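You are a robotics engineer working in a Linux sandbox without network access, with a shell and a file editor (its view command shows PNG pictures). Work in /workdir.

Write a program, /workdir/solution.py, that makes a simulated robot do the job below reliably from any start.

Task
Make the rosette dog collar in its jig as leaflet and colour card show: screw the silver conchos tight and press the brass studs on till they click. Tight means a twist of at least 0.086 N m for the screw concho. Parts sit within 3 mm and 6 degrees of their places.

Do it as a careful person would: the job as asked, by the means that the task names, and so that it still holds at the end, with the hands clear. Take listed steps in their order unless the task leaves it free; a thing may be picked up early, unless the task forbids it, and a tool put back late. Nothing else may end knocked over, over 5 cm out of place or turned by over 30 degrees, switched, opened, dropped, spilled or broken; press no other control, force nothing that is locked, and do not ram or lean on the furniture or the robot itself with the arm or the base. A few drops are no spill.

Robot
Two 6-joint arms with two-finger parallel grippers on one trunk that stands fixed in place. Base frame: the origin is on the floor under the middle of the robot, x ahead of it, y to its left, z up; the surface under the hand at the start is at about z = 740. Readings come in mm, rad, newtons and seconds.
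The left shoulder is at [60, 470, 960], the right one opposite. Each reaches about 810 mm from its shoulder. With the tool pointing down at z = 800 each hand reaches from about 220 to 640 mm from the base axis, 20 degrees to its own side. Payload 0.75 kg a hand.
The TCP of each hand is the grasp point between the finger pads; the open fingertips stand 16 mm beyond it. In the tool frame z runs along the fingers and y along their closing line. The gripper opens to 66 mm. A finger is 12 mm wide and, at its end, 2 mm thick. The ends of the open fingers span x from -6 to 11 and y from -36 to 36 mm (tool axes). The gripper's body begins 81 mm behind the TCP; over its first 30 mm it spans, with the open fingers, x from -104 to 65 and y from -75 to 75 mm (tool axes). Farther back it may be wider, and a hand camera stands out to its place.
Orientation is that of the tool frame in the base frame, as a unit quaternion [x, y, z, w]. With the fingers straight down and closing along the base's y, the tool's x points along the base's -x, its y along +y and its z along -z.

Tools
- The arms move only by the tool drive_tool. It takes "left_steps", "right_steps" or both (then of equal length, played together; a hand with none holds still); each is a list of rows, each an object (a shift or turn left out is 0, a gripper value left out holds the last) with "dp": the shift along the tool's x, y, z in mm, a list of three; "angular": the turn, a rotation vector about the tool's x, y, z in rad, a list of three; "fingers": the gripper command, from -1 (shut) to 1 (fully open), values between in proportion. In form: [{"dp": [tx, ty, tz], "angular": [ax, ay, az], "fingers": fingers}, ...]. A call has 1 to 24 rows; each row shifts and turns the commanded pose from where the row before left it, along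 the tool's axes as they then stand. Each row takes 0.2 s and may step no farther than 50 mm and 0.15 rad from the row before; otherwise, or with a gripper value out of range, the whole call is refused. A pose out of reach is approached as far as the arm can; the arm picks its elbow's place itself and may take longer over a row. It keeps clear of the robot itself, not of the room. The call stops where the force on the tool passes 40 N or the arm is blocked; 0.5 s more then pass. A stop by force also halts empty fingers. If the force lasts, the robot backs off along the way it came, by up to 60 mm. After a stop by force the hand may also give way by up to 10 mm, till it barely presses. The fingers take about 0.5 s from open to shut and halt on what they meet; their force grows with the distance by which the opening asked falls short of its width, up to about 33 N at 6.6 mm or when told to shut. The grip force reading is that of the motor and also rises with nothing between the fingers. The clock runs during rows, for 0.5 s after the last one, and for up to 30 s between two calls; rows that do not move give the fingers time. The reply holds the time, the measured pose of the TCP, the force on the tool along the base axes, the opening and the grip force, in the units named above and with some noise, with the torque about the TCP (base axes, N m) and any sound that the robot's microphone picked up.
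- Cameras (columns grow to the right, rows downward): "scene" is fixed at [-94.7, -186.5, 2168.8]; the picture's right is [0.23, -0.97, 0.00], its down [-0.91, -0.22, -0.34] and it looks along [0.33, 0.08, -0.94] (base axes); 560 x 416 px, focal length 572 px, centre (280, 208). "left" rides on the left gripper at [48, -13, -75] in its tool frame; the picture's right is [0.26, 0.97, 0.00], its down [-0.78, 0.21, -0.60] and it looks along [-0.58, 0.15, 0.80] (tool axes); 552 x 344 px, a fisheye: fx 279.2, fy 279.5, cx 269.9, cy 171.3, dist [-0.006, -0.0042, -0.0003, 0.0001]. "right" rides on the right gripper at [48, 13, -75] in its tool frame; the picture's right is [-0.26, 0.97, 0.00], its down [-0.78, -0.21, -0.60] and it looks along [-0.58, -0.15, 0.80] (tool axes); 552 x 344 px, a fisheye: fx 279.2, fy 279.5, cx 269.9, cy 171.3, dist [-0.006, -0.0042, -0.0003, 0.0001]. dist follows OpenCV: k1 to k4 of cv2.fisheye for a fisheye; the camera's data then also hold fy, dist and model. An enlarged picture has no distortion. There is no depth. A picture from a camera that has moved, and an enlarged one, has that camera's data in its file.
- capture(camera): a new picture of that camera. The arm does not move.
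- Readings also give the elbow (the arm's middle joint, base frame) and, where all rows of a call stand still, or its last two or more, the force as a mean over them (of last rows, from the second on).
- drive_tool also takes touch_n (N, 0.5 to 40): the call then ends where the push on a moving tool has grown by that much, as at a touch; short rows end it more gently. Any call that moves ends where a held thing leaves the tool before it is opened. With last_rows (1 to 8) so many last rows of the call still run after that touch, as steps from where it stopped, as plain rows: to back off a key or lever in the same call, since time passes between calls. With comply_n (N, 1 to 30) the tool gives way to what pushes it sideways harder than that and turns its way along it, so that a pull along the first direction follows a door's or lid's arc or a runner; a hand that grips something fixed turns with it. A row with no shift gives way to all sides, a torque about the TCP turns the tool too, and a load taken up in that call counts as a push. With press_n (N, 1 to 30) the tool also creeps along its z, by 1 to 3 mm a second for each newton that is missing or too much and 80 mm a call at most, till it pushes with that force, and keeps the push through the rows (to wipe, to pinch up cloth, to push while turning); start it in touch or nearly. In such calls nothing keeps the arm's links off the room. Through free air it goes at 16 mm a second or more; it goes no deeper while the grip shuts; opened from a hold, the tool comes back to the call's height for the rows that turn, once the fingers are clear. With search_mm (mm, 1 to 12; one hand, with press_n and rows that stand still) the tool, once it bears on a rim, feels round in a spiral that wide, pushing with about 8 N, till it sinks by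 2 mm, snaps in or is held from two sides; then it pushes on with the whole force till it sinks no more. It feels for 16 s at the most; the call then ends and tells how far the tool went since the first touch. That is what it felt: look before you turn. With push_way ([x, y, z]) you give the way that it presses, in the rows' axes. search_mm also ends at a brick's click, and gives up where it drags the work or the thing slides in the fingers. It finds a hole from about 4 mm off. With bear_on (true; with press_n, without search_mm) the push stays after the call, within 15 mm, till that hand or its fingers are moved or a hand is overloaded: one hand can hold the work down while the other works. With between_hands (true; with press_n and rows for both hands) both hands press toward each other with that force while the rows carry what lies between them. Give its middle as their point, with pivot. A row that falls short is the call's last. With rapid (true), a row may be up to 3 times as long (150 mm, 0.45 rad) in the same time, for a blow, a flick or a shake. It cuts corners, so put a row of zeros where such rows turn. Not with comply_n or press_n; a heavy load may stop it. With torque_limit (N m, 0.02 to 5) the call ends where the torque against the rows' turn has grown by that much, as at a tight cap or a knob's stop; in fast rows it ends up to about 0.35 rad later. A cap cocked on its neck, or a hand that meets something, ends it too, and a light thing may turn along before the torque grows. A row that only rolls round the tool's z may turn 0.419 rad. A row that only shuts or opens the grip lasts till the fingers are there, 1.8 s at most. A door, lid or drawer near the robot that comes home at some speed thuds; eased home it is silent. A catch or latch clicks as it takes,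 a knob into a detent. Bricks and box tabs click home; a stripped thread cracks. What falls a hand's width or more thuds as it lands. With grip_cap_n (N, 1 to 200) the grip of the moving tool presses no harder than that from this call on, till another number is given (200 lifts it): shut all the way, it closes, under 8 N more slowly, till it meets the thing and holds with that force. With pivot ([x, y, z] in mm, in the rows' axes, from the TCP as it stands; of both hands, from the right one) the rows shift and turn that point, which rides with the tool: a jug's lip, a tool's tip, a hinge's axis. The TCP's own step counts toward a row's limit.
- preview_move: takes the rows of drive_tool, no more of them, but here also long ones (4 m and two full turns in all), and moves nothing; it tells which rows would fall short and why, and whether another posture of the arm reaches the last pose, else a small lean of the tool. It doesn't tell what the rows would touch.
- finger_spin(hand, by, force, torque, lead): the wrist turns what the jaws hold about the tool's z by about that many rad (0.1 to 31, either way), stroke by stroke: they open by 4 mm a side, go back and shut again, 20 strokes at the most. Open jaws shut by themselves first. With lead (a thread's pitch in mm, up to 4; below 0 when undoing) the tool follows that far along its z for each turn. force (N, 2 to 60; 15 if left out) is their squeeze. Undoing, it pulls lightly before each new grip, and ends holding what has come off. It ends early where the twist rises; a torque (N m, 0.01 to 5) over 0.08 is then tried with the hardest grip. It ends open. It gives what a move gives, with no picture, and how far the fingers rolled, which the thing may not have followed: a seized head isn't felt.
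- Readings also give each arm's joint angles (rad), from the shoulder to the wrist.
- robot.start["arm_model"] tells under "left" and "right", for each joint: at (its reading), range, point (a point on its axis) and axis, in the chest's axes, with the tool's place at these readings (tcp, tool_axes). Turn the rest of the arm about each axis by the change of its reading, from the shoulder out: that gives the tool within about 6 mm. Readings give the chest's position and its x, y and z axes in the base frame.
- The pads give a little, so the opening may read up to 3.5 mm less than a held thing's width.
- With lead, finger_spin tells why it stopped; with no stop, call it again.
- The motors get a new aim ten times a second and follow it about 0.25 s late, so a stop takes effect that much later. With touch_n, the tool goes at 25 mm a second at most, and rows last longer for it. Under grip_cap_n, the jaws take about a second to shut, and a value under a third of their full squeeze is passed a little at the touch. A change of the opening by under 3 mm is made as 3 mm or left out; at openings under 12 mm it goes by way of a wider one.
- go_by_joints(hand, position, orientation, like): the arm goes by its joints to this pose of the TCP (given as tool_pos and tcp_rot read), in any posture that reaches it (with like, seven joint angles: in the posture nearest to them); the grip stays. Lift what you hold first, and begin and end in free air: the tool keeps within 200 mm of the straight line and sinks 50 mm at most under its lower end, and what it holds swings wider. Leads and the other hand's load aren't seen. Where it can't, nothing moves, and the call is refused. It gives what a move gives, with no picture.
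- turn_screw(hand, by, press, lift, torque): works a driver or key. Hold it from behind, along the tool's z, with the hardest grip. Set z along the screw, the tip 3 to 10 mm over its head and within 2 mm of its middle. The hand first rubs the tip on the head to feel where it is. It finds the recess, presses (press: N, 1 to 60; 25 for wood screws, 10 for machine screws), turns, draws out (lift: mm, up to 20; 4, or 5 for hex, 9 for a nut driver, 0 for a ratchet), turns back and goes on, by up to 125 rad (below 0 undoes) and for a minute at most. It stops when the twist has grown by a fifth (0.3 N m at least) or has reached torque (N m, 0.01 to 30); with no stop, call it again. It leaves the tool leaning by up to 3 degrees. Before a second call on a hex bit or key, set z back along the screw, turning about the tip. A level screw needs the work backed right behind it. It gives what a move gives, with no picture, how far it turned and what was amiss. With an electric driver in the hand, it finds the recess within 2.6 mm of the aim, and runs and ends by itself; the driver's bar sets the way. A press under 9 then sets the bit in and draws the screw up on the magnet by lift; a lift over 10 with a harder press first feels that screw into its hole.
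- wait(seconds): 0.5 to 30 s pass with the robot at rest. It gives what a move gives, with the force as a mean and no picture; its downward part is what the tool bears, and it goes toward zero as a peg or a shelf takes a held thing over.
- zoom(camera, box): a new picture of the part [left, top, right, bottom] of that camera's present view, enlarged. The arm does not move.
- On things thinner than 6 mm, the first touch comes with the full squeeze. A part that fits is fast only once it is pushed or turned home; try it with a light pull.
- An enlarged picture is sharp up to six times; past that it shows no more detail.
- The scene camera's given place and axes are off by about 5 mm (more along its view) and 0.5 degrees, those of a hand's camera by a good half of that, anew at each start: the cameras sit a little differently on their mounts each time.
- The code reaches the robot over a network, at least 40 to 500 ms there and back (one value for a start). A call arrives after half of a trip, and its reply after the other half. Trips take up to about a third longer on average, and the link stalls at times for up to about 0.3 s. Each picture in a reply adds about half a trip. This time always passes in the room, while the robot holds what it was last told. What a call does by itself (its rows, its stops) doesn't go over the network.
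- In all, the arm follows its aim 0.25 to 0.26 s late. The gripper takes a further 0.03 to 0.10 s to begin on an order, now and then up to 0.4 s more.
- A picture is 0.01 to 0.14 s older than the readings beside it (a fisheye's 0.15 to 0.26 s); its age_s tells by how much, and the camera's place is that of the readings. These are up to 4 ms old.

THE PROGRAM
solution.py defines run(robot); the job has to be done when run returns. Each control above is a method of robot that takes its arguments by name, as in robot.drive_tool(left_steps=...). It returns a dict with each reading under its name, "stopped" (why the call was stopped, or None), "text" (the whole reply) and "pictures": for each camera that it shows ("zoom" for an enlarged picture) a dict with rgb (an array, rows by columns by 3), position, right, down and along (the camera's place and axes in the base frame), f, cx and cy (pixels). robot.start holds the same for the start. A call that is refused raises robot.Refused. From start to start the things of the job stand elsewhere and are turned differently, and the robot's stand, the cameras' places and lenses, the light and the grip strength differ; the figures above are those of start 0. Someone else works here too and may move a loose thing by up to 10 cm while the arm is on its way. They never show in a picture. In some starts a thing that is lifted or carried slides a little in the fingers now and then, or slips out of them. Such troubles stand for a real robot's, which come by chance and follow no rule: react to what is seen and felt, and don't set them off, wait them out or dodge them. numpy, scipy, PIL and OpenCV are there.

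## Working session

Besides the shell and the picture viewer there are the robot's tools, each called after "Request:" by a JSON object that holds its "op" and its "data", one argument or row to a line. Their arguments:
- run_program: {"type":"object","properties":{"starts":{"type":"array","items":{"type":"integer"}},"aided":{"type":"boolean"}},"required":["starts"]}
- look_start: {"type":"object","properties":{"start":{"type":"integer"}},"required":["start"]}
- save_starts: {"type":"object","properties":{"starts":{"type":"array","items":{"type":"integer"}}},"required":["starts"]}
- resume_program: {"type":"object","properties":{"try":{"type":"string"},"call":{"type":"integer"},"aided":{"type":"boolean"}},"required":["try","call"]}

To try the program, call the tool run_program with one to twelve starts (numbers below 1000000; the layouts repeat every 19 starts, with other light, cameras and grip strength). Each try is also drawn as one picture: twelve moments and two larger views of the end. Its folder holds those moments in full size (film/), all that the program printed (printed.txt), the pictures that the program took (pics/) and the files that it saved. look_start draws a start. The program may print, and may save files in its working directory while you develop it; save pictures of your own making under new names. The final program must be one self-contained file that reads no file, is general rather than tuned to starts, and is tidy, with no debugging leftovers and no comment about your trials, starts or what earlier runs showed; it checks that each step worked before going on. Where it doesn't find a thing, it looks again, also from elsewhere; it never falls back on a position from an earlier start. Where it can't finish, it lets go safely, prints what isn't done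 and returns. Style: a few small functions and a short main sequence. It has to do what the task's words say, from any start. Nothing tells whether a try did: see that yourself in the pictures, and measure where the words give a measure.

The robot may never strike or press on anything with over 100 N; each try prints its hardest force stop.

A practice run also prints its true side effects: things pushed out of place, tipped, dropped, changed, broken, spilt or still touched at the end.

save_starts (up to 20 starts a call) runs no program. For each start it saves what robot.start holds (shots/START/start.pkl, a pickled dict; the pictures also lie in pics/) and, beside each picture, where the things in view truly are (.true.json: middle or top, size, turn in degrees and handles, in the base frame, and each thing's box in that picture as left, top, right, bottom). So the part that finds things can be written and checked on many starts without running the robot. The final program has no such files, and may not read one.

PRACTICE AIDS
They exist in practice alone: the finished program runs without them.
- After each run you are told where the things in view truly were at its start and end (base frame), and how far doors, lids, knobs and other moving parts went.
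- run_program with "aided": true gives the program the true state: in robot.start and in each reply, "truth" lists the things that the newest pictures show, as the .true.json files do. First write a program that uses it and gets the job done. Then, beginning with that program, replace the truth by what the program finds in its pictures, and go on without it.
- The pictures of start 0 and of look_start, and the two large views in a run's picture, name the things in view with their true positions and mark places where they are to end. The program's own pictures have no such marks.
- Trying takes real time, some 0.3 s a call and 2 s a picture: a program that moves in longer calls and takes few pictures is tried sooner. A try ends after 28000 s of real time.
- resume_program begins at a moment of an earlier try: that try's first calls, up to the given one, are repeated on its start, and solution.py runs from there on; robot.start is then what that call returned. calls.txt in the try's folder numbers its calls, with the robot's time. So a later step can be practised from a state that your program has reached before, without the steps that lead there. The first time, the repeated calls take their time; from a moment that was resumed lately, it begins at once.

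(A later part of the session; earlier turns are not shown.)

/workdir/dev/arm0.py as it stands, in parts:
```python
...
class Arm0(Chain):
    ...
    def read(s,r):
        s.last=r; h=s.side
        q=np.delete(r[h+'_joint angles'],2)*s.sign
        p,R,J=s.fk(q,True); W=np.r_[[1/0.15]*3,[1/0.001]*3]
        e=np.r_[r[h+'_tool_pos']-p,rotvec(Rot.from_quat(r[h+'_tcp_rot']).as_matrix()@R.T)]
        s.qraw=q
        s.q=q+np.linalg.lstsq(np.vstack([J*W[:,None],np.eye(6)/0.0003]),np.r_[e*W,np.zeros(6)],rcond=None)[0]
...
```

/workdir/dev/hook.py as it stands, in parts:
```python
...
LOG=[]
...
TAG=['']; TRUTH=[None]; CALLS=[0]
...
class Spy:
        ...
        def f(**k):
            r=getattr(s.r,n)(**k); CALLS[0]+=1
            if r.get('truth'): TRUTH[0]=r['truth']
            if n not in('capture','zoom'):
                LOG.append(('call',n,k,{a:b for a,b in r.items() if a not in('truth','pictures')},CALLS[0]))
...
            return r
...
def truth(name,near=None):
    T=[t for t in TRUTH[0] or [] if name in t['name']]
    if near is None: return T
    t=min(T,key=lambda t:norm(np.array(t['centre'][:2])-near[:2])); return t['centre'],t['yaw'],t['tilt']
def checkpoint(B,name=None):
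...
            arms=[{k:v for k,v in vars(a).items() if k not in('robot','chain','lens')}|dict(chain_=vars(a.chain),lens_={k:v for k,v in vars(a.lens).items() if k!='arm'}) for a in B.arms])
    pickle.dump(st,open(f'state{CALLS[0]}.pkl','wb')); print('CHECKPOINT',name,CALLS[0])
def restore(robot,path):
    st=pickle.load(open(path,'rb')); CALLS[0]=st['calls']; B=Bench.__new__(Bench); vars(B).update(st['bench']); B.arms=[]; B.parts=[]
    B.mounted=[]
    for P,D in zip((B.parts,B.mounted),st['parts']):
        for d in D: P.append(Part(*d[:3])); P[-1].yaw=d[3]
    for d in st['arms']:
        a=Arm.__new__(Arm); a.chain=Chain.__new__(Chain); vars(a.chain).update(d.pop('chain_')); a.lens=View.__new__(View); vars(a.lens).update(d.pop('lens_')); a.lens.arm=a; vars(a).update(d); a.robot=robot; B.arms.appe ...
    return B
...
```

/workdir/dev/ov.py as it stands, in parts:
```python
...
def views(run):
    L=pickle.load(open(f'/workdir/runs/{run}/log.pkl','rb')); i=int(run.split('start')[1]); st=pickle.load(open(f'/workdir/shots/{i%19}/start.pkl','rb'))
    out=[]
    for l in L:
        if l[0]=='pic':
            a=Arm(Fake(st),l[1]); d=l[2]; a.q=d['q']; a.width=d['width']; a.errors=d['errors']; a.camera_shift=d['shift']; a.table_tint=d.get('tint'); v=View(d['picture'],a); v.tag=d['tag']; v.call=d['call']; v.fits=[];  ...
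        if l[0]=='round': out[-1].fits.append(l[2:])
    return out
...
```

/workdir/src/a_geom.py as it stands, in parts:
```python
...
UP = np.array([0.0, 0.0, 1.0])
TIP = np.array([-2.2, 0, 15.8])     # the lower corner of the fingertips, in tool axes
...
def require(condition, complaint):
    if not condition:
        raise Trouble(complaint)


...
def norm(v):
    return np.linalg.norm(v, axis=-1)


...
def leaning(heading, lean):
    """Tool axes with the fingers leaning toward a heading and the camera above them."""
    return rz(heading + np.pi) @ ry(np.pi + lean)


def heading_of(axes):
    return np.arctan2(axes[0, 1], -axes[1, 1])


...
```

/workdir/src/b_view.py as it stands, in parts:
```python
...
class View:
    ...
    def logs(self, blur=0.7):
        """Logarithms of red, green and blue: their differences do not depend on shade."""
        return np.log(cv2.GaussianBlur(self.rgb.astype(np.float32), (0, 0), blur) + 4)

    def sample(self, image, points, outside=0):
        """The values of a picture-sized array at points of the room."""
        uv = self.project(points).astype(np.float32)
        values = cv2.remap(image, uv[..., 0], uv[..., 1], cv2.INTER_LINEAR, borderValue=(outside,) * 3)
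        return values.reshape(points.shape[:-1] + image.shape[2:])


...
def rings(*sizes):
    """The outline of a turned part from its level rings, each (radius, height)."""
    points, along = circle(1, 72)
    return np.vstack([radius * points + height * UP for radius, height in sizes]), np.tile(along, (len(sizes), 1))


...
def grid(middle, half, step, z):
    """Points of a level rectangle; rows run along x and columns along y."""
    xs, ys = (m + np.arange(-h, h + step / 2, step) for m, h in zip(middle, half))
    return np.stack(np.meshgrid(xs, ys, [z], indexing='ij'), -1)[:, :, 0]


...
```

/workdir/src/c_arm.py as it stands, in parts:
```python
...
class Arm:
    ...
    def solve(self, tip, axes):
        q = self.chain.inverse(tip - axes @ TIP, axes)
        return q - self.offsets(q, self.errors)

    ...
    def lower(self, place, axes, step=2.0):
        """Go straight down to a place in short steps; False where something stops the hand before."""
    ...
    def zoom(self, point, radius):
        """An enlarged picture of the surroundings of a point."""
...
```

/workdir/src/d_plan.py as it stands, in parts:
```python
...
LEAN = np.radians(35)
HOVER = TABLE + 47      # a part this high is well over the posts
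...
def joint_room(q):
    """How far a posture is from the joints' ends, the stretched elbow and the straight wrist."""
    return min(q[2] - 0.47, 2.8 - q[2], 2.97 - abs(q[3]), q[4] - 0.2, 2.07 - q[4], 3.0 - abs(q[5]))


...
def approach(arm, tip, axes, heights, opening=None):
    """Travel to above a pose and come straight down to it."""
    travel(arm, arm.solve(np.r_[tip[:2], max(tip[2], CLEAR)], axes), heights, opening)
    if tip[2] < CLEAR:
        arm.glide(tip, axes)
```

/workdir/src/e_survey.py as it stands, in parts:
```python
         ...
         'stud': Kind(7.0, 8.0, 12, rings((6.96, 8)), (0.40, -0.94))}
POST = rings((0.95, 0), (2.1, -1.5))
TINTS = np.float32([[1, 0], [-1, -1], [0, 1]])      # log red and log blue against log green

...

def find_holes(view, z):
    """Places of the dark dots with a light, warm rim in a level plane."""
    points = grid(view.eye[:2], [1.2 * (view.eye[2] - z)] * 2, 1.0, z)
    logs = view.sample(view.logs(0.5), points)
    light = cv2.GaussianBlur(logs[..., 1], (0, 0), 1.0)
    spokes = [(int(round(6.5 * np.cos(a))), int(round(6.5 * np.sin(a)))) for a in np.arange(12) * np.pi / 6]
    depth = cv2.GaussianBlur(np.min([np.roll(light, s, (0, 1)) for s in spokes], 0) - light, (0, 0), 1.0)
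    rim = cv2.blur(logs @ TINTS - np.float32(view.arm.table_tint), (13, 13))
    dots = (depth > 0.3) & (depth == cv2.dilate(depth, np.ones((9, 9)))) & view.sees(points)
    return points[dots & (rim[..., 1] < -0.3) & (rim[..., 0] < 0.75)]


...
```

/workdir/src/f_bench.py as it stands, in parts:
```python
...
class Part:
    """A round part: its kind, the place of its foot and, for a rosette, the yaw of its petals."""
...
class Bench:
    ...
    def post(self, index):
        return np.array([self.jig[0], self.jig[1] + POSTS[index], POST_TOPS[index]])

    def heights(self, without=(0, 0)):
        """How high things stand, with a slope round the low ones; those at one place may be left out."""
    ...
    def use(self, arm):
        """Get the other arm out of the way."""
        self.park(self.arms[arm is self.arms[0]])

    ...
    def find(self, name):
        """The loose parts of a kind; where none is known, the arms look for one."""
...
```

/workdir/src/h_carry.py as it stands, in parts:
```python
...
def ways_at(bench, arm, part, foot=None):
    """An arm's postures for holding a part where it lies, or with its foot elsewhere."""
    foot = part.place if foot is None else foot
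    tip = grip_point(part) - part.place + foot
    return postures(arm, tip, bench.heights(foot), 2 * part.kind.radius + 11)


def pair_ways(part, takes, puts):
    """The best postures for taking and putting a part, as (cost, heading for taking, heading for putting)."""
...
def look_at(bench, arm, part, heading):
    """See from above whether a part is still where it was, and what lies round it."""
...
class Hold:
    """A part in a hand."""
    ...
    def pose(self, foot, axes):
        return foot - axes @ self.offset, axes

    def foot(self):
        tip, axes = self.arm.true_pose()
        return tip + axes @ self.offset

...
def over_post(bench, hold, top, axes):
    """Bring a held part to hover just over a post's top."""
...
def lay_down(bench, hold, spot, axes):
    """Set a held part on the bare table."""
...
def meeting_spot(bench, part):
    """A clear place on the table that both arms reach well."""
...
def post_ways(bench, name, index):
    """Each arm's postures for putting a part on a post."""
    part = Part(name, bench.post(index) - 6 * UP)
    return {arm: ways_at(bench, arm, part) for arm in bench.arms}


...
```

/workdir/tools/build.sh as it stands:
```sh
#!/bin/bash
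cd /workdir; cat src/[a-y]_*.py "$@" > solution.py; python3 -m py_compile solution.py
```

```bash
cd /workdir; cat src/g_strap.py src/h_carry.py; cat dev/hook.py dev/e15.py dev/e16.py dev/e17.py dev/ov.py
```

```text
# ---------------------------------------------------------------- the strap
def long_outline(edges, ends, rings):
    """Straight edges along y, each (x, z), and rings on the middle line, each (y, z, radius)."""
    ys = np.arange(*ends, 2.5)
    parts = [(np.c_[0 * ys + x, ys, 0 * ys + z], np.outer(ys * 0 + 1, [0, 1, 0])) for x, z in edges]
    parts += [(circle(r, 20)[0] + [0, y, z], circle(r, 20)[1]) for y, z, r in rings]
    return tuple(map(np.vstack, zip(*parts)))


STRAP = long_outline([(-12, 0), (12, 0)], (-166, 167), [(y, 0, 3.1) for y in POSTS])


def find_long(view, outline, middle, axes, reach):
    """Middle and axes of the strap or the jig, starting from a guess, and how clearly it shows."""
    points, along = middle + outline[0] @ axes.T, outline[1] @ axes.T
    shown = view.sees(points, 1.0)
    if shown.sum() < 30:
        return middle, axes, 0
    points, along = points[shown], along[shown]
    pivot = middle + axes[:, 1] * ((points.mean(0) - middle) @ axes[:, 1])
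    ways = np.array([axes[:, 0], axes[:, 1], unit(view.eye - pivot)])
    swing = 1 / (1.5 * norm(points.std(0)))

    def moved(x, points=points):
        x = np.pad(x, (0, 5 - len(x)))
        twist = turn(swing * (x[2] * UP + x[4] * axes[:, 0]))
        return pivot + x[[0, 1, 3]] @ ways + (points - pivot) @ twist.T

    x, _ = match(view, moved, along, (0, 0, 0), (reach, reach, min(reach, 3)), nodes=13)
    x, clarity = match(view, moved, along, np.r_[x, 0, 0], (0.5, 0.5, 0.5, 3, 3), nodes=7)
    return moved(x, middle), (moved(x, middle + axes.T) - moved(x, middle)).T, clarity


def sight_collar(bench, view):
    """Middle and axes of the collar's top as this view has them."""
    edges = [(s * JIG_HALF, TABLE if s * (view.eye[0] - bench.jig[0]) > JIG_HALF else RAIL) for s in (-1, 1)]
    edges = np.array(edges + [(-16.5, RAIL), (16.5, RAIL)]) - [0, COLLAR]
    outline = long_outline(edges, (-220, 180), [(y, z - COLLAR - 1.5, 2.1) for y, z in zip(POSTS, POST_TOPS)] * 2)
    middle, axes, clarity = find_long(view, outline, np.r_[bench.jig, COLLAR], np.eye(3), 5)
    require(clarity > 0.5, 'the collar does not show in the jig')
    return middle, axes


def strap_grip(bench, middle, axes):
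    """The best way to take the strap that also serves over the jig: arm, place along it, tool axes in its frame."""
    heights, grips = bench.heights(), []
    for arm, out in zip(bench.arms, (1, -1)):
        heading = np.arctan2(*(-out * axes[1::-1, 1]))
        for along, lean in itertools.product(out * np.array([0, 21, 42.5, 64, 85]), np.radians([35, 40])):
            there = postures(arm, middle + along * axes[:, 1] - 6 * UP, heights, 38, lean, [heading])
            here = postures(arm, np.r_[bench.jig + [0, along], COLLAR + 1], heights, 32, lean, [-out * np.pi / 2])
            if there and here:
                cost = there[0][0] + here[0][0] + abs(along) / 80 + lean
                grips.append((cost, arm, along, leaning(-out * np.pi / 2, lean)))
    require(grips, 'no hand can bring the strap to the jig')
    return min(grips, key=lambda grip: grip[0])[1:]


def take_strap(bench, arm, middle, axes, along, tool):
    """Come down on the strap, looking on the way, and grip it by its edges."""
    pose = lambda gap: (middle + along * axes[:, 1] + (gap - 6.5) * UP, rz(rotvec(axes)[2]) @ tool)
    approach(arm, *pose(45), bench.heights())
    for reach, gap in ((8, 14), (3, 0)):
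        middle, axes, clarity = find_long(arm.look(), STRAP, middle, axes, reach)
        require(clarity > 0.6, 'the strap is not where it was')
        arm.glide(*pose(gap))
    arm.settle(*pose(0), 0.8)
    require(20 < arm.grip(0) < 26, 'the strap is not in the fingers')
    tip, tool = arm.true_pose()
    arm.glide(np.r_[tip[:2], COLLAR + 28])
    return tool.T @ (middle - tip), tool.T @ axes


def strap_in_hand(arm, offset, skew):
    """The strap's middle and axes in the tool's frame, measured anew."""
    view = arm.look()
    middle, axes, clarity = find_long(view, STRAP, view.tip + view.tool @ offset, view.tool @ skew, 4)
    require(clarity > 0.55 and arm.width > 20, 'the strap has slipped out')
    return view.tool.T @ (middle - view.tip), view.tool.T @ axes


def lay_strap(bench, middle, axes):
    """Measure the posts with the empty hand, then bring the strap and lower it onto them."""
    arm, along, tool = strap_grip(bench, middle, axes)
    bench.use(arm)
    approach(arm, np.r_[bench.jig + [0, along], COLLAR + 24], tool, bench.heights(), 38)
    seat, lie = sight_collar(bench, arm.look())
    offset, skew = take_strap(bench, arm, middle, axes, along, tool)
    pose = lambda gap: (seat + (4 + gap) * lie[:, 2] - lie @ skew.T @ offset, lie @ skew.T)
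    for gap in (28, 22):
        offset, skew = strap_in_hand(arm, offset, skew)
        arm.glide(*pose(gap))
    offset, skew = strap_in_hand(arm, offset, skew)
    arm.settle(*pose(19.5))
    arm.lower(*pose(3))
    arm.grip(32)
    arm.glide(*pose(26))
    middle, axes, clarity = find_long(arm.look(), STRAP, seat + 4 * UP, lie, 3)
    require(clarity > 0.5 and norm(middle - seat - 4 * UP) < 3, 'the strap does not lie on its posts')

# ---------------------------------------------------------------- carrying round parts
def grip_point(part):
    """Fingertips go a little under a rosette, and stay a little over the foot of the other parts."""
    return part.place + (-1.0 if part.flat else 2.5) * UP


def ways_at(bench, arm, part, foot=None):
    """An arm's postures for holding a part where it lies, or with its foot elsewhere."""
    foot = part.place if foot is None else foot
    tip = grip_point(part) - part.place + foot
    return postures(arm, tip, bench.heights(foot), 2 * part.kind.radius + 11)


def pair_ways(part, takes, puts):
    """The best postures for taking and putting a part, as (cost, heading for taking, heading for putting)."""
    def cost(take, put):
        skew = 0 if part.yaw is None or not part.flat else (part.yaw + put[1] - take[1]) / PETAL
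        return take[0] + put[0] + 0.12 * np.abs(take[2] - put[2])[3:].sum() + 4 * abs(skew - round(skew))

    return min(((cost(take, put), take[1], put[1]) for take in takes for put in puts), default=None)


def look_at(bench, arm, part, heading):
    """See from above whether a part is still where it was, and what lies round it."""
    bench.use(arm)
    approach(arm, np.r_[part.place[:2], CLEAR + 8], leaning(heading, LEAN), bench.heights(), 66)
    view = arm.look()
    bench.parts.remove(part)
    bench.scan([view], part.place[:2], (130, 130))
    near = [other for other in bench.parts if other.name == part.name and norm((other.place - part.place)[:2]) < 25]
    require(near, f'the {part.name} part is not where it was')
    part = near[0]
    if part.flat:
        part.place += (view.eye - part.place) * ((TABLE + PINS) / 2 - part.place[2]) / (view.eye[2] - part.place[2])
    if part.sight(view, 4, 13 if part.flat else 0.1) < 0.5:
        bench.parts.remove(part)
        raise Trouble(f'what lies there is no {part.name} part')
    return part


class Hold:
    """A part in a hand."""

    def __init__(self, bench, arm, part, heading):
        """Come down on the part, measuring it on the way, grip it and lift it."""
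        self.arm, self.part, axes, size = arm, part, leaning(heading, LEAN), 2 * part.kind.radius
        approach(arm, part.place + (part.kind.height + 6) * UP, axes, bench.heights(), size + 11)
        require(part.sight(arm.zoom(part.place + 4 * UP, size / 2 + 7), 3, 7 if part.flat else 3) > 0.6, f'the {part.name} part has moved')
        arm.glide(grip_point(part) + 3 * UP, axes)
        arm.settle(grip_point(part) + 2.5 * UP, axes, 0.8)
        arm.lower(grip_point(part), axes)
        bench.parts.remove(part)
        require(-4 < arm.grip(0) - size < 2, f'the {part.name} part is not in the fingers')
        self.note()
        self.offset[1] = 0
        rise(arm)

    def note(self):
        tip, axes = self.arm.true_pose()
        self.offset, self.skew = axes.T @ (self.part.place - tip), self.part.yaw - heading_of(axes)

    def sight(self, view):
        """Measure anew how the part sits in the fingers."""
        self.part.place, self.part.yaw = view.tip + view.tool @ self.offset, self.skew + heading_of(view.tool)
        require(self.part.sight(view, 3, 3 if self.part.flat else 0.1) > 0.3, f'the {self.part.name} part has slipped')
        self.note()

    def pose(self, foot, axes):
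        return foot - axes @ self.offset, axes

    def foot(self):
        tip, axes = self.arm.true_pose()
        return tip + axes @ self.offset

    def let_go(self):
        self.part.place = self.foot()
        self.arm.grip(2 * self.part.kind.radius + 9)


def view_post(bench, arm, index, axes):
    """An enlarged picture from straight above a post, in the posture that the arm will have there."""
    top = bench.post(index)
    aside = axes @ (arm.lens.mount + arm.camera_shift - TIP) * [1, 1, 0]
    tips = [np.r_[(top - share * aside)[:2], HOVER] for share in (1, 0.6, 0.2)]
    bench.use(arm)
    approach(arm, max(tips, key=lambda tip: min(joint_room(arm.solve(tip, axes)), 0)), axes, bench.heights(), 44)
    return arm.zoom(top, 20)


def over_post(bench, hold, top, axes):
    """Bring a held part to hover just over a post's top."""
    arm = hold.arm
    approach(arm, *hold.pose(np.r_[top[:2], HOVER], axes), bench.heights())
    hold.sight(arm.zoom(hold.foot() + 4 * UP, hold.part.kind.radius + 7))
    arm.glide(*hold.pose(top + 4.5 * UP, axes))
    arm.settle(*hold.pose(top + 2.5 * UP, axes))


def lay_down(bench, hold, spot, axes):
    """Set a held part on the bare table."""
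    approach(hold.arm, *hold.pose(spot + 9 * UP, axes), bench.heights())
    hold.arm.lower(*hold.pose(spot - 4 * UP, axes))
    hold.let_go()
    hold.part.place[2], hold.part.yaw = TABLE, hold.skew + heading_of(axes)
    bench.parts.append(hold.part)


def meeting_spot(bench, part):
    """A clear place on the table that both arms reach well."""
    room = 2 * ndimage.distance_transform_edt(bench.bare & (bench.heights(part.place) <= TABLE))
    spots = grid((bench.jig[0] - 130, 0), (80, 200), 10, TABLE).reshape(-1, 3)
    reach = np.max([norm((spots - arm.chain.shoulder)[:, :2]) for arm in bench.arms], 0)
    costs = np.maximum(reach, 580) + 10 * np.maximum(0, part.kind.radius + 28 - cell_values(room, spots))
    for spot in spots[np.argsort(costs)[:30]]:
        if all(ways_at(bench, arm, part, spot) for arm in bench.arms):
            return spot
    raise Trouble('there is no room to pass a part from hand to hand')


def fetch(bench, name, puts):
    """Get a part into a hand that has postures to put it, by way of the other hand if need be.

    puts lists these postures for each arm. Gives the hold and the tool's axes for putting."""
    while True:
        takes = [(part, arm, ways_at(bench, arm, part)) for part in bench.find(name) for arm in bench.arms]
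        plans = [(pair_ways(part, ways, puts[arm]), part, arm) for part, arm, ways in takes if ways and puts[arm]]
        if plans:
            (_, heading, _), part, arm = min(plans, key=lambda plan: plan[0][0] - plan[1].score)
            return take(bench, arm, look_at(bench, arm, part, heading), puts[arm])
        takes = [way for way in takes if way[2]]
        require(takes, f'no hand reaches a {name} part')
        part, arm, ways = min(takes, key=lambda way: way[2][0][0] - way[0].score)
        part = look_at(bench, arm, part, ways[0][1])
        spot = meeting_spot(bench, part)
        hold, axes = take(bench, arm, part, ways_at(bench, arm, part, spot))
        lay_down(bench, hold, spot, axes)


def take(bench, arm, part, puts):
    plan = pair_ways(part, ways_at(bench, arm, part), puts)
    require(plan, f'the {part.name} part is out of reach')
    return Hold(bench, arm, part, plan[1]), leaning(plan[2], LEAN)


def post_ways(bench, name, index):
    """Each arm's postures for putting a part on a post."""
    part = Part(name, bench.post(index) - 6 * UP)
    return {arm: ways_at(bench, arm, part) for arm in bench.arms}


def fit_rosette(bench, name, index, layer):
    """Thread a rosette on its post, with a petal along the strap as on the card."""
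    hold, axes = fetch(bench, name, post_ways(bench, name, index))
    arm, top = hold.arm, over_post(bench, hold, index, axes)
    seat = top + (COLLAR + 4 * layer - POST_TOPS[index]) * UP
    arm.lower(*hold.pose(seat + 3 * UP, axes))
    require(hold.foot()[2] < top[2] - 3.5, f'the {name} rosette did not go on its post')
    hold.let_go()
    arm.glide(top + 12 * UP)
    hold.part.place, hold.part.yaw = seat, hold.skew + heading_of(axes)
    clarity = hold.part.sight(arm.zoom(seat, hold.part.kind.radius + 7), 2.5, 5)
    require(clarity > 0.5 and norm((hold.part.place - seat) * [1, 1, 0.5]) < 2.5, f'the {name} rosette does not lie flat on its post')
    bench.mounted.append(hold.part)

import pickle, time, functools
np.set_printoptions(linewidth=200,suppress=True,precision=2)
LOG=[]
_View=View.__init__
def _init(s,picture,arm):
    _View(s,picture,arm); LOG.append(('pic',arm.side,dict(picture=picture,q=s.q,width=s.width,errors=arm.errors.copy(),shift=arm.camera_shift.copy(),tint=arm.table_tint,tag=TAG[0],truth=TRUTH[0],call=CALLS[0])))
View.__init__=_init
TAG=['']; TRUTH=[None]; CALLS=[0]
_play=Arm.play
def _pl(s,aims,*a,**k):
    r=_play(s,aims,*a,**k); LOG.append(('play',s.side,dict(aim=s.aim.copy(),q=s.q.copy(),tip=s.true_pose()[0],force=s.reply[s.side+'_force'],torque=s.reply[s.side+'_wrist_torque'],call=CALLS[0],tag=TAG[0],width=s.width,errors=s.errors))); return r
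Arm.play=_pl
QUIET=[0]
def _round(f):
    def g(view,o,guess,*a,**k):
        r=f(view,o,guess,*a,**k)
        if not QUIET[0]: print(f'  round#{CALLS[0]}','post' if o is POST else '', r[1],'d',r[1]-guess,'c %.2f'%r[0]); LOG.append(('round',CALLS[0],guess,o,0,r))
        return r
    return g
find_round=_round(find_round)
_sight=Part.sight
def _si(s,view,*a):
    g=s.place; QUIET[0]=1; c=_sight(s,view,*a); QUIET[0]=0
    print(f'  sight#{CALLS[0]}',s.name,'fish' if view.fisheye else 'zoom',s.place,'d',s.place-g,'yaw %.1f c %.2f'%(np.degrees(s.yaw),c)); LOG.append(('round',CALLS[0],g,s.kind.outline,s.yaw,(c,s.place))); return c
Part.sight=_si
def _long(f):
    def g(view,o,m,ax,*a,**k):
        r=f(view,o,m,ax,*a,**k); print(f'  long#{CALLS[0]}','strap' if o is STRAP else 'jig',r[0],'d',r[0]-m,np.degrees(rotvec(r[1]@ax.T)),'c %.2f'%r[2]); return r
    return g
find_long=_long(find_long)
def _move(name):
    f=getattr(Arm,name)
    def g(s,place,axes,*a,**k):
        c=CALLS[0]; r=f(s,place,axes,*a,**k); p,R=s.true_pose(); print(f'  {name}#{CALLS[0]}',r,CALLS[0]-c,'calls, off',p-place,'%.1f deg'%np.degrees(norm(rotvec(R@axes.T)))); return r
    setattr(Arm,name,g)
_move('settle'); _move('lower')
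class Spy:
    def __init__(s,r): s.r=r; s.start=r.start; s.Refused=r.Refused; TRUTH[0]=r.start.get('truth')
    def __getattr__(s,n):
        def f(**k):
            r=getattr(s.r,n)(**k); CALLS[0]+=1
            if r.get('truth'): TRUTH[0]=r['truth']
            if n not in('capture','zoom'):
                LOG.append(('call',n,k,{a:b for a,b in r.items() if a not in('truth','pictures')},CALLS[0]))
                ex=[l[:200] for l in r['text'].split('\n') if not l.startswith(('t:','left','right','chest','stop'))or 'reach' in l or 'short' in l]
                if r['stopped'] or ex: print('  #',CALLS[0],(r['stopped'] or '')[:100],ex)
            return r
        return f
def save(): pickle.dump(LOG,open('log.pkl','wb'))
def truth(name,near=None):
    T=[t for t in TRUTH[0] or [] if name in t['name']]
    if near is None: return T
    t=min(T,key=lambda t:norm(np.array(t['centre'][:2])-near[:2])); return t['centre'],t['yaw'],t['tilt']
def checkpoint(B,name=None):
    st=dict(calls=CALLS[0],bench={k:v for k,v in vars(B).items() if k not in('arms','parts','mounted')},parts=[[(p.name,p.place,p.score,p.yaw) for p in P] for P in(B.parts,B.mounted)],
            arms=[{k:v for k,v in vars(a).items() if k not in('robot','chain','lens')}|dict(chain_=vars(a.chain),lens_={k:v for k,v in vars(a.lens).items() if k!='arm'}) for a in B.arms])
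    pickle.dump(st,open(f'state{CALLS[0]}.pkl','wb')); print('CHECKPOINT',name,CALLS[0])
def restore(robot,path):
    st=pickle.load(open(path,'rb')); CALLS[0]=st['calls']; B=Bench.__new__(Bench); vars(B).update(st['bench']); B.arms=[]; B.parts=[]
    B.mounted=[]
    for P,D in zip((B.parts,B.mounted),st['parts']):
        for d in D: P.append(Part(*d[:3])); P[-1].yaw=d[3]
    for d in st['arms']:
        a=Arm.__new__(Arm); a.chain=Chain.__new__(Chain); vars(a.chain).update(d.pop('chain_')); a.lens=View.__new__(View); vars(a.lens).update(d.pop('lens_')); a.lens.arm=a; vars(a).update(d); a.robot=robot; B.arms.append(a)
    return B
def run(robot):
    robot=Spy(robot)
    try: main(robot)
    finally: save()
def ang(R): return np.degrees(rotvec(R))
class Part: pass
POST=[(0.95,0),(2.1,-1.5)]
def wrench(a): return np.r_[a.reply[a.side+'_force'],a.reply[a.side+'_wrist_torque']]
def main(robot):
    B=restore(robot,'/workdir/runs/023_start11/state94.pkl'); a=B.arms[0]; H=B.heights()
    post=B.post(1); stud=np.array([330+2.5,113,740.]); rings=[(7,8)]
    _,hp,_=postures(a,post+2*UP,H,24)[0]; Rp=leaning(hp,LEAN)
    W=postures(a,stud+2*UP,H,26); _,hs,_=min(W,key=lambda w:w[0]+0.1*abs(w[2][5]-a.solve(post,Rp)[5])); Rs=leaning(hs,LEAN); print('headings',np.degrees([hp,hs]))
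    eye=lambda R: R@(a.lens.mount+a.camera_shift-TIP)*[1,1,0]
    TAG[0]='post'; approach(a,post+20*UP-eye(Rp),Rp,H,66)
    post,c=find_rings(a.zoom(post,14),post,POST,5,.1)
    TAG[0]='stud'; approach(a,stud+57*UP,Rs,H); stud,c=find_rings(a.look(),stud,rings,8,.1)
    a.glide(stud+16*UP,Rs,opening=26); stud,c=find_rings(a.zoom(stud+6*UP,14),stud,rings,3,4)
    a.glide(stud+5*UP,Rs); a.settle(stud+2.5*UP,Rs,0.7,0.5); stud,c=find_rings(a.zoom(stud+6*UP,14),stud,rings,2,2)
    print('width',a.grip(0),a.reply['left_gripper_force']); TAG[0]='held'; v=a.zoom(stud+6*UP,14); stud,c=find_rings(v,stud,rings,2,.1); off=v.tool.T@(stud-v.tip); print('in hand',off,stud-v.tip)
    approach(a,post+14*UP-Rp[:,2]*[14,14,0]/.574-Rp@off,Rp,H); TAG[0]='short'; v=a.zoom(post,24); find_rings(v,post,POST,2,.1); stud,c=find_rings(v,v.tip+v.tool@off,rings,2,.1); off=v.tool.T@(stud-v.tip)
    a.glide(post+4*UP-Rp@off,Rp); a.settle(post+1.5*UP-Rp@off,Rp,0.5,0.8); a.zoom(post,24)
    a.lower(post-8*UP-Rp@off,Rp,1.0); TAG[0]='press'; a.zoom(post,24)
    a.follow([a.q]); checkpoint(B)
    print('post',post,'off',off,'Rp',hp)
    K=np.array([240,240,240,70,70,70.]); base=a.aim.copy(); w0=wrench(a); q0=a.q.copy(); p0,R0=a.true_pose()
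    for F in(3,6,9,12,15,18,21,24,27):
        J=a.chain.jacobian(a.q,TIP+off); J[:3]/=1000; tau=J.T@[0,0,-F,0,0,0]
        if not a.play([base+(a.q-q0)+tau/K]*2): break
        p,R=a.true_pose(); Jt=a.chain.jacobian(a.q); Jt[:3]/=1000
        print(F,'dF',wrench(a)-w0,'tip',p-p0,'rot',ang(R@R0.T),truth('stud',post))
    a.zoom(post,24)
    a.play([base+a.q-q0]*3); print(a.true_pose()[0]-p0); a.grip(24); a.zoom(post,24); a.glide(a.true_pose()[0]+30*UP); a.zoom(post,24)
def main(robot):
    TAG[0]='survey'; B=Bench(robot); V=B.learn(); print('jig',B.jig,CALLS,[(p.name,round(float(p.score),2)) for p in B.parts])
    n,mid,way=find_strap(V,758); ax=rz(np.arctan2(-way[0],way[1])); TAG[0]='strap'
    lay_strap(B,mid,ax)
    checkpoint(B)
    for name,i,layer in(('teal',2,1),('red',4,1),('purple',6,1),('yellow',2,2),('white',4,2),('orange',6,2)):
        TAG[0]=name; print('==',name,CALLS); fit_rosette(B,name,i,layer); checkpoint(B)
def main(robot):
    TAG[0]='survey'; B=Bench(robot); V=B.learn(); print('jig',B.jig,CALLS,len(B.parts))
    n,mid,way=find_strap(V,758); ax=rz(np.arctan2(-way[0],way[1])); TAG[0]='strap'
    lay_strap(B,mid,ax)
    checkpoint(B)
    for i in range(9):
        TAG[0]='post%d'%i; W=post_ways(B,'stud',i); a=min((a for a in W if W[a]),key=lambda a:W[a][0][0])
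        v=view_post(B,a,i,leaning(W[a][0][1],LEAN)); find_round(v,POST,B.post(i),4.5,.1)
# python3 dev/ov.py run calls|tag=..|post [size] : pictures with the fitted outlines drawn
exec(open('/workdir/dev/load.py').read())
class Fake:
    def __init__(s,start): s.start=start
def views(run):
    L=pickle.load(open(f'/workdir/runs/{run}/log.pkl','rb')); i=int(run.split('start')[1]); st=pickle.load(open(f'/workdir/shots/{i%19}/start.pkl','rb'))
    out=[]
    for l in L:
        if l[0]=='pic':
            a=Arm(Fake(st),l[1]); d=l[2]; a.q=d['q']; a.width=d['width']; a.errors=d['errors']; a.camera_shift=d['shift']; a.table_tint=d.get('tint'); v=View(d['picture'],a); v.tag=d['tag']; v.call=d['call']; v.fits=[]; v.truth=d['truth']; out.append(v)
        if l[0]=='round': out[-1].fits.append(l[2:])
    return out
def draw(v,size=400):
    im=v.rgb.copy()
    for g,o,yaw,(c,p) in v.fits:
        for u in v.project(p+o[0][::2]@rz(yaw or 0).T): cv2.circle(im,tuple(int(round(k)) for k in u),1 if not v.fisheye else 0,(0,255,0),-1)
    im=cv2.resize(im,None,fx=size/552,fy=size/552,interpolation=cv2.INTER_AREA)
    cv2.putText(im,f'{v.call} {v.tag} '+' '.join('%.2f'%f[3][0] for f in v.fits),(4,14),0,.5,(255,255,255),1); return im
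if __name__=='__main__':
    tiles=[]; size=int(sys.argv[3]) if len(sys.argv)>3 else 400
    for run in sys.argv[1].split(','):
        for v in views(run):
            w=sys.argv[2]
            if (w=='post' and any(len(f[1][0])==144 and f[1][0][0,0]<1 for f in v.fits)) or (w.startswith('tag=') and v.tag in w[4:].split(',')) or str(v.call) in w.split(','): tiles.append(draw(v,size))
    print(len(tiles)); n=1640//size; show(tiles[:n*n],n)
```

```bash
cd /workdir; cat dev/load.py; python3 dev/ov.py 028_start19,028_start26,028_start22,028_start24 post 270; ls runs | tail -20
```

```text
import sys,pickle,glob,numpy as np
np.set_printoptions(linewidth=200,suppress=True,precision=2)
for f in sorted(glob.glob('/workdir/src/[a-y]_*.py')): exec(compile(open(f).read(),f,'exec'))
from PIL import Image
def show(tiles,cols,name='/tmp/m.png',scale=1):
    h=max(t.shape[0] for t in tiles); w=max(t.shape[1] for t in tiles); rows=-(-len(tiles)//cols)
    M=np.zeros((h*rows,w*cols,3),np.uint8)
    for i,t in enumerate(tiles):
        if t.ndim==2: t=np.dstack([t]*3)
        M[i//cols*h:i//cols*h+t.shape[0],i%cols*w:i%cols*w+t.shape[1]]=np.clip(t,0,255)
    if scale!=1: M=cv2.resize(M,None,fx=scale,fy=scale,interpolation=cv2.INTER_AREA)
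    Image.fromarray(M).save(name)
36
020_start18
021_start11
022_start11
023_start11
023_start13
023_start4
023_start8
024_start11
025_start11
026_start11
027_start11
027_start8
028_start19
028_start21
028_start22
028_start24
028_start25
028_start26
028_start28
028_start29
```

View /tmp/m.png

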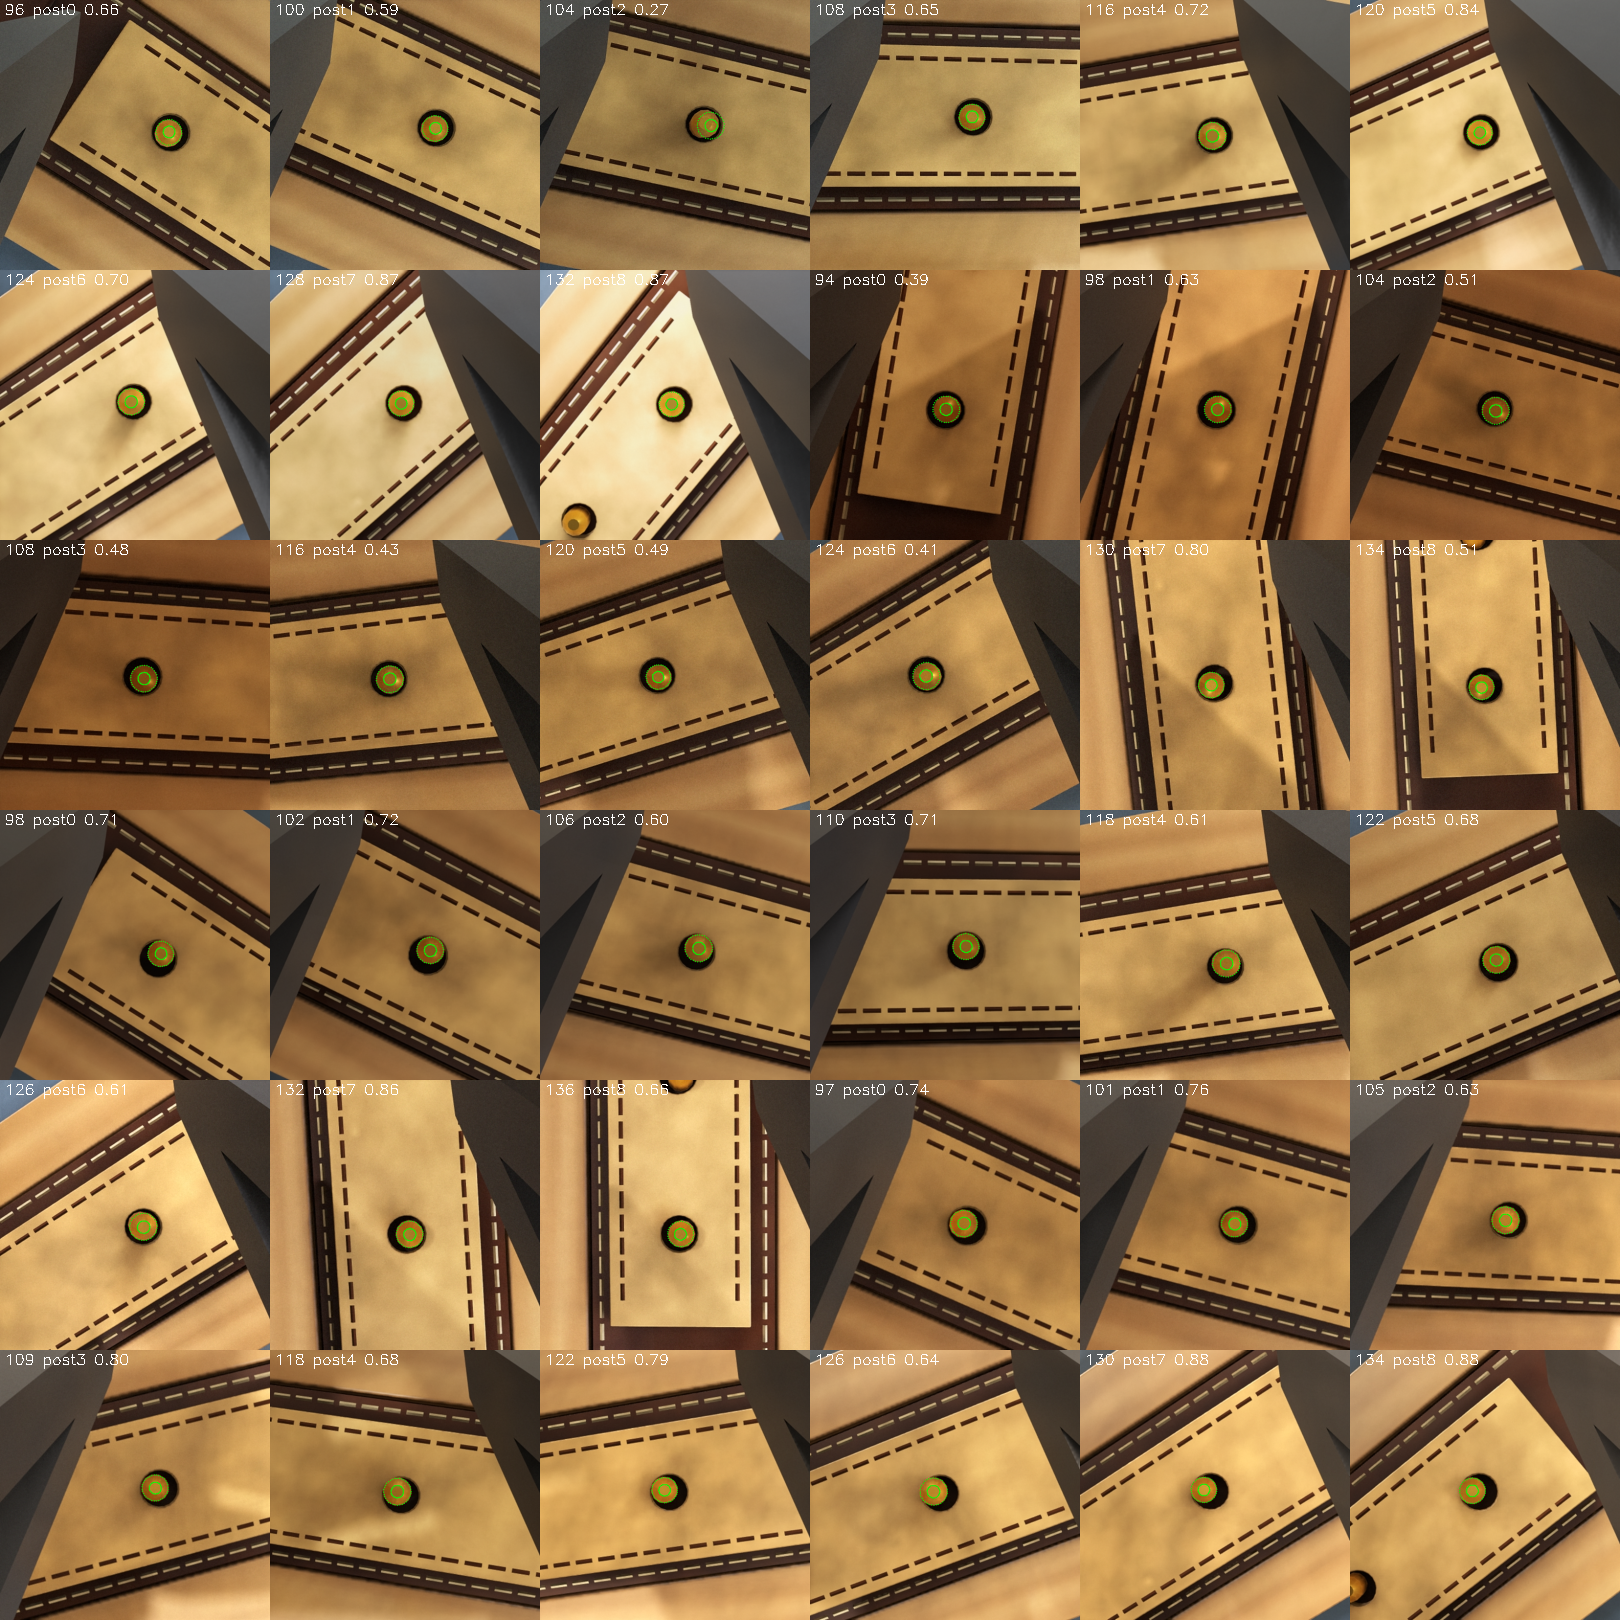

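```bash
cd /workdir; python3 - <<'E'
import re
p='src/e_survey.py'; s=open(p).read()
s=s.replace("POST = rings((0.95, 0), (2.1, -1.5))\n","")
s=s.replace('''def find_holes(view, z):''','''def find_post(view, guess):
    """How clearly a post shows from above, as a bright disc in a dark hole, and the place of its top."""
    points = grid(guess[:2], (10, 10), 0.1, guess[2] - 1.5)
    slopes = np.dstack(np.gradient(cv2.GaussianBlur(view.sample(view.logs(), points)[..., 0], (0, 0), 1.2)))
    slopes /= np.hypot(norm(slopes), 0.05)[..., None]
    span = 0.1 * np.arange(-26, 27)
    spokes = span[:, None] + 1j * span
    ring = np.exp(-((abs(spokes) - 2.1) / 0.15) ** 2)
    ring = -ring / ring.sum() * np.exp(1j * np.angle(spokes))
    score = (cv2.filter2D(slopes[..., 0], -1, ring.real) + cv2.filter2D(slopes[..., 1], -1, ring.imag))[26:-26, 26:-26]
    return score.max(), points[26:-26, 26:-26].reshape(-1, 3)[score.argmax()] + 1.5 * UP


def find_holes(view, z):''')
open(p,'w').write(s)
E
cat > dev/t21.py <<'E'
import sys
sys.argv=['x']
exec(open('/workdir/dev/ov.py').read().split("if __name__")[0])
import time
for run in '028_start19 028_start21 028_start22 028_start24 028_start25 028_start26'.split():
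    out=[]
    for v in views(run):
        if v.tag.startswith('post'):
            g,o,yaw,(c,p)=v.fits[0]; t=time.time(); c2,p2=find_post(v,g); out.append('%.2f(%.2f)'%(c2,norm(p2-p)))
    print(run,*out,'%.2f'%(time.time()-t))
for run in ['027_start8','027_start11']:
    for v in views(run):
        for g,o,yaw,(c,p) in v.fits:
            if len(o[0])==144 and o[0][0,0]<1: c2,p2=find_post(v,g); print(run,v.tag,v.call,'%.2f %.2f'%(c,c2),p2-p)
E
python3 dev/t21.py; tail -30 runs/027_start8/printed.txt; ls runs/027_start8
```

```text
028_start19 0.94(0.23) 0.95(0.18) 0.93(1.02) 0.96(0.12) 0.96(0.16) 0.97(0.10) 0.95(0.12) 0.96(0.15) 0.96(0.16) 0.01
028_start21 0.93(0.07) 0.90(0.02) 0.87(0.17) 0.92(0.09) 0.87(0.14) 0.92(0.11) 0.82(0.10) 0.90(0.20) 0.84(0.20) 0.01
028_start22 0.82(0.11) 0.89(0.10) 0.81(0.21) 0.93(0.09) 0.90(0.08) 0.96(0.16) 0.91(0.18) 0.95(0.15) 0.95(0.21) 0.01
028_start24 0.93(0.16) 0.94(0.13) 0.94(0.14) 0.94(0.08) 0.84(0.16) 0.91(0.04) 0.72(0.15) 0.77(0.15) 0.71(0.19) 0.01
028_start25 0.92(0.12) 0.91(0.19) 0.83(0.16) 0.73(0.18) 0.69(0.49) 0.77(0.21) 0.66(0.64) 0.75(0.17) 0.76(0.20) 0.01
028_start26 0.98(0.27) 0.98(0.16) 0.96(0.17) 0.97(0.12) 0.96(0.10) 0.96(0.14) 0.96(0.14) 0.95(0.06) 0.96(0.09) 0.01
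027_start8 teal 104 0.74 0.37 [-1.17 -0.16 -0.07]
027_start8 red 135 0.70 0.33 [ 8.35  5.08 -0.14]
027_start8 purple 203 0.56 0.30 [-6.65  2.97  0.13]
027_start8 yellow 235 0.81 0.67 [0.37 0.02 0.03]
027_start8 white 264 0.88 0.28 [-3.35  4.76  0.05]
027_start11 teal 109 0.22 0.39 [ 7.07  9.82 -0.12]
  settle#240 True 3 calls, off [ 0.1  -0.22  0.21] 0.7 deg
  lower#246 False 6 calls, off [ 0.87 -0.74  2.75] 0.3 deg
  sight#249 yellow zoom [588.82 100.73 765.2 ] d [-0.26  0.08  1.22] yaw -31.0 c 0.90
CHECKPOINT None 249
== white [249]
  sight#253 white fish [438.32 374.29 758.13] d [-1.1   0.16  9.13] yaw 5.0 c 0.86
  sight#256 white zoom [439.06 373.45 756.19] d [ 0.74 -0.84 -1.94] yaw 5.0 c 0.91
  settle#258 True 1 calls, off [ 0.32 -0.64  0.44] 0.4 deg
  lower#259 True 1 calls, off [ 0.5  -0.32  0.2 ] 0.3 deg
  round#264 post [588.7   16.7  773.35] d [-0.95 -2.76 -0.05] c 0.88
  sight#264 white zoom [569.8   24.78 788.93] d [-0.02  0.24  1.67] yaw -91.4 c 0.75
  settle#271 True 5 calls, off [-0.21 -0.22 -0.05] 0.9 deg
  lower#277 False 6 calls, off [ 0.44 -0.79  3.52] 0.4 deg
Traceback (most recent call last):
  File "solution.py", line 1185, in run
    try: main(robot)
         ~~~~^^^^^^^
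  File "solution.py", line 1194, in main
    TAG[0]=name; print('==',name,CALLS); fit_rosette(B,name,i,layer); checkpoint(B)
                                         ~~~~~~~~~~~^^^^^^^^^^^^^^^^
  File "solution.py", line 1110, in fit_rosette
    require(hold.foot()[2] < top[2] - 3.5, f'the {name} rosette did not go on its post')
    ~~~~~~~^^^^^^^^^^^^^^^^^^^^^^^^^^^^^^^^^^^^^^^^^^^^^^^^^^^^^^^^^^^^^^^^^^^^^^^^^^^^^
  File "solution.py", line 28, in require
    raise Trouble(complaint)
<run_path>.Trouble: the white rosette did not go on its post
calls.txt
film
film.png
log.pkl
pics
printed.txt
solution.py
state119.pkl
state157.pkl
state218.pkl
state249.pkl
state87.pkl
```

```bash
cd /workdir; python3 - <<'E'
p='src/h_carry.py'; s=open(p).read()
a=s.index('def view_post'); b=s.index('def over_post')
s=s[:a]+'''def sight_post(bench, arm, index, axes):
    """Measure a post's top from straight above, in the posture that the arm will have there."""
    top = bench.post(index)
    aside = axes @ (arm.lens.mount + arm.camera_shift - TIP) * [1, 1, 0]
    tips = [np.r_[(top - share * aside)[:2], HOVER] for share in (1, 0.6, 0.2)]
    bench.use(arm)
    approach(arm, max(tips, key=lambda tip: min(joint_room(arm.solve(tip, axes)), 0)), axes, bench.heights(), 44)
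    clarity, top = find_post(arm.zoom(top, 20), top)
    require(clarity > 0.45, f'post {index + 1} does not show')
    return top


'''+s[b:]
a=s.index('def fetch'); b=s.index('def post_ways')
s=s[:a]+'''def bring_near(bench, name, puts):
    """A part and an arm that can both take it and put it; the other arm passes it on if need be."""
    while True:
        takes = [(part, arm, ways_at(bench, arm, part)) for part in bench.find(name) for arm in bench.arms]
        plans = [(pair_ways(part, ways, puts[arm]), part, arm) for part, arm, ways in takes if ways and puts[arm]]
        if plans:
            (_, heading, _), part, arm = min(plans, key=lambda plan: plan[0][0] - plan[1].score)
            return look_at(bench, arm, part, heading), arm
        takes = [way for way in takes if way[2]]
        require(takes, f'no hand reaches a {name} part')
        part, arm, ways = min(takes, key=lambda way: way[2][0][0] - way[0].score)
        part = look_at(bench, arm, part, ways[0][1])
        spot = meeting_spot(bench, part)
        take, put = choose_ways(bench, arm, part, ways_at(bench, arm, part, spot))
        lay_down(bench, Hold(bench, arm, part, take), spot, leaning(put, LEAN))


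def choose_ways(bench, arm, part, puts):
    plan = pair_ways(part, ways_at(bench, arm, part), puts)
    require(plan, f'the {part.name} part is out of reach')
    return plan[1:]


def fetch(bench, name, index, puts):
    """Bring a part over a post; puts lists each arm's postures there. Gives the hold, the post's top and the tool's axes."""
    part, arm = bring_near(bench, name, puts)
    take, put = choose_ways(bench, arm, part, puts[arm])
    top = sight_post(bench, arm, index, leaning(put, LEAN))
    part = look_at(bench, arm, part, take)
    take, put = choose_ways(bench, arm, part, [way for way in puts[arm] if abs(way[1] - put) < 0.11])
    hold = Hold(bench, arm, part, take)
    over_post(bench, hold, top, leaning(put, LEAN))
    return hold, top, leaning(put, LEAN)


'''+s[b:]
s=s.replace('''    hold, axes = fetch(bench, name, post_ways(bench, name, index))
    arm, top = hold.arm, over_post(bench, hold, index, axes)
    seat =''','''    hold, top, axes = fetch(bench, name, index, post_ways(bench, name, index))
    arm, seat = hold.arm,''').replace("top[2] - 3.5, f'the {name} rosette did not","top[2] - 2, f'the {name} rosette did not")
open(p,'w').write(s)
p='dev/hook.py'; s=open(p).read()
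s=s.replace("'post' if o is POST else '', ","")
s=s.replace("_sight=Part.sight","""_fp=find_post
def find_post(view,guess):
    r=_fp(view,guess); print(f'  post#{CALLS[0]}',r[1],'d',r[1]-guess,'c %.2f'%r[0]); LOG.append(('round',CALLS[0],guess,rings((0.95,0),(2.1,-1.5)),0,r)); return r
_sight=Part.sight""")
open(p,'w').write(s)
E
cat > dev/e18.py <<'E'
def wrench(a): return np.r_[a.reply[a.side+'_force'],a.reply[a.side+'_wrist_torque']]
def main(robot):
    B=restore(robot,'/workdir/runs/027_start8/state249.pkl'); TAG[0]='concho'
    W=post_ways(B,'concho',2)
    for a in W: print(a.side,sorted(int(round(np.degrees(w[1]))) for w in W[a]))
    hold,top,axes=fetch(B,'concho',2,W); a=hold.arm
    print('heading',np.degrees(heading_of(axes)),'off',hold.offset,truth('concho',top))
    a.zoom(top,24)
    a.lower(*hold.pose(top-9*UP,axes),1.0); a.zoom(top,24); print('foot',hold.foot(),truth('concho',top))
    checkpoint(B)
    pickle.dump(dict(top=top,axes=axes,offset=hold.offset,side=a.side),open('hold.pkl','wb'))
E
tools/build.sh dev/hook.py dev/e18.py
```

```text
(no output)
```

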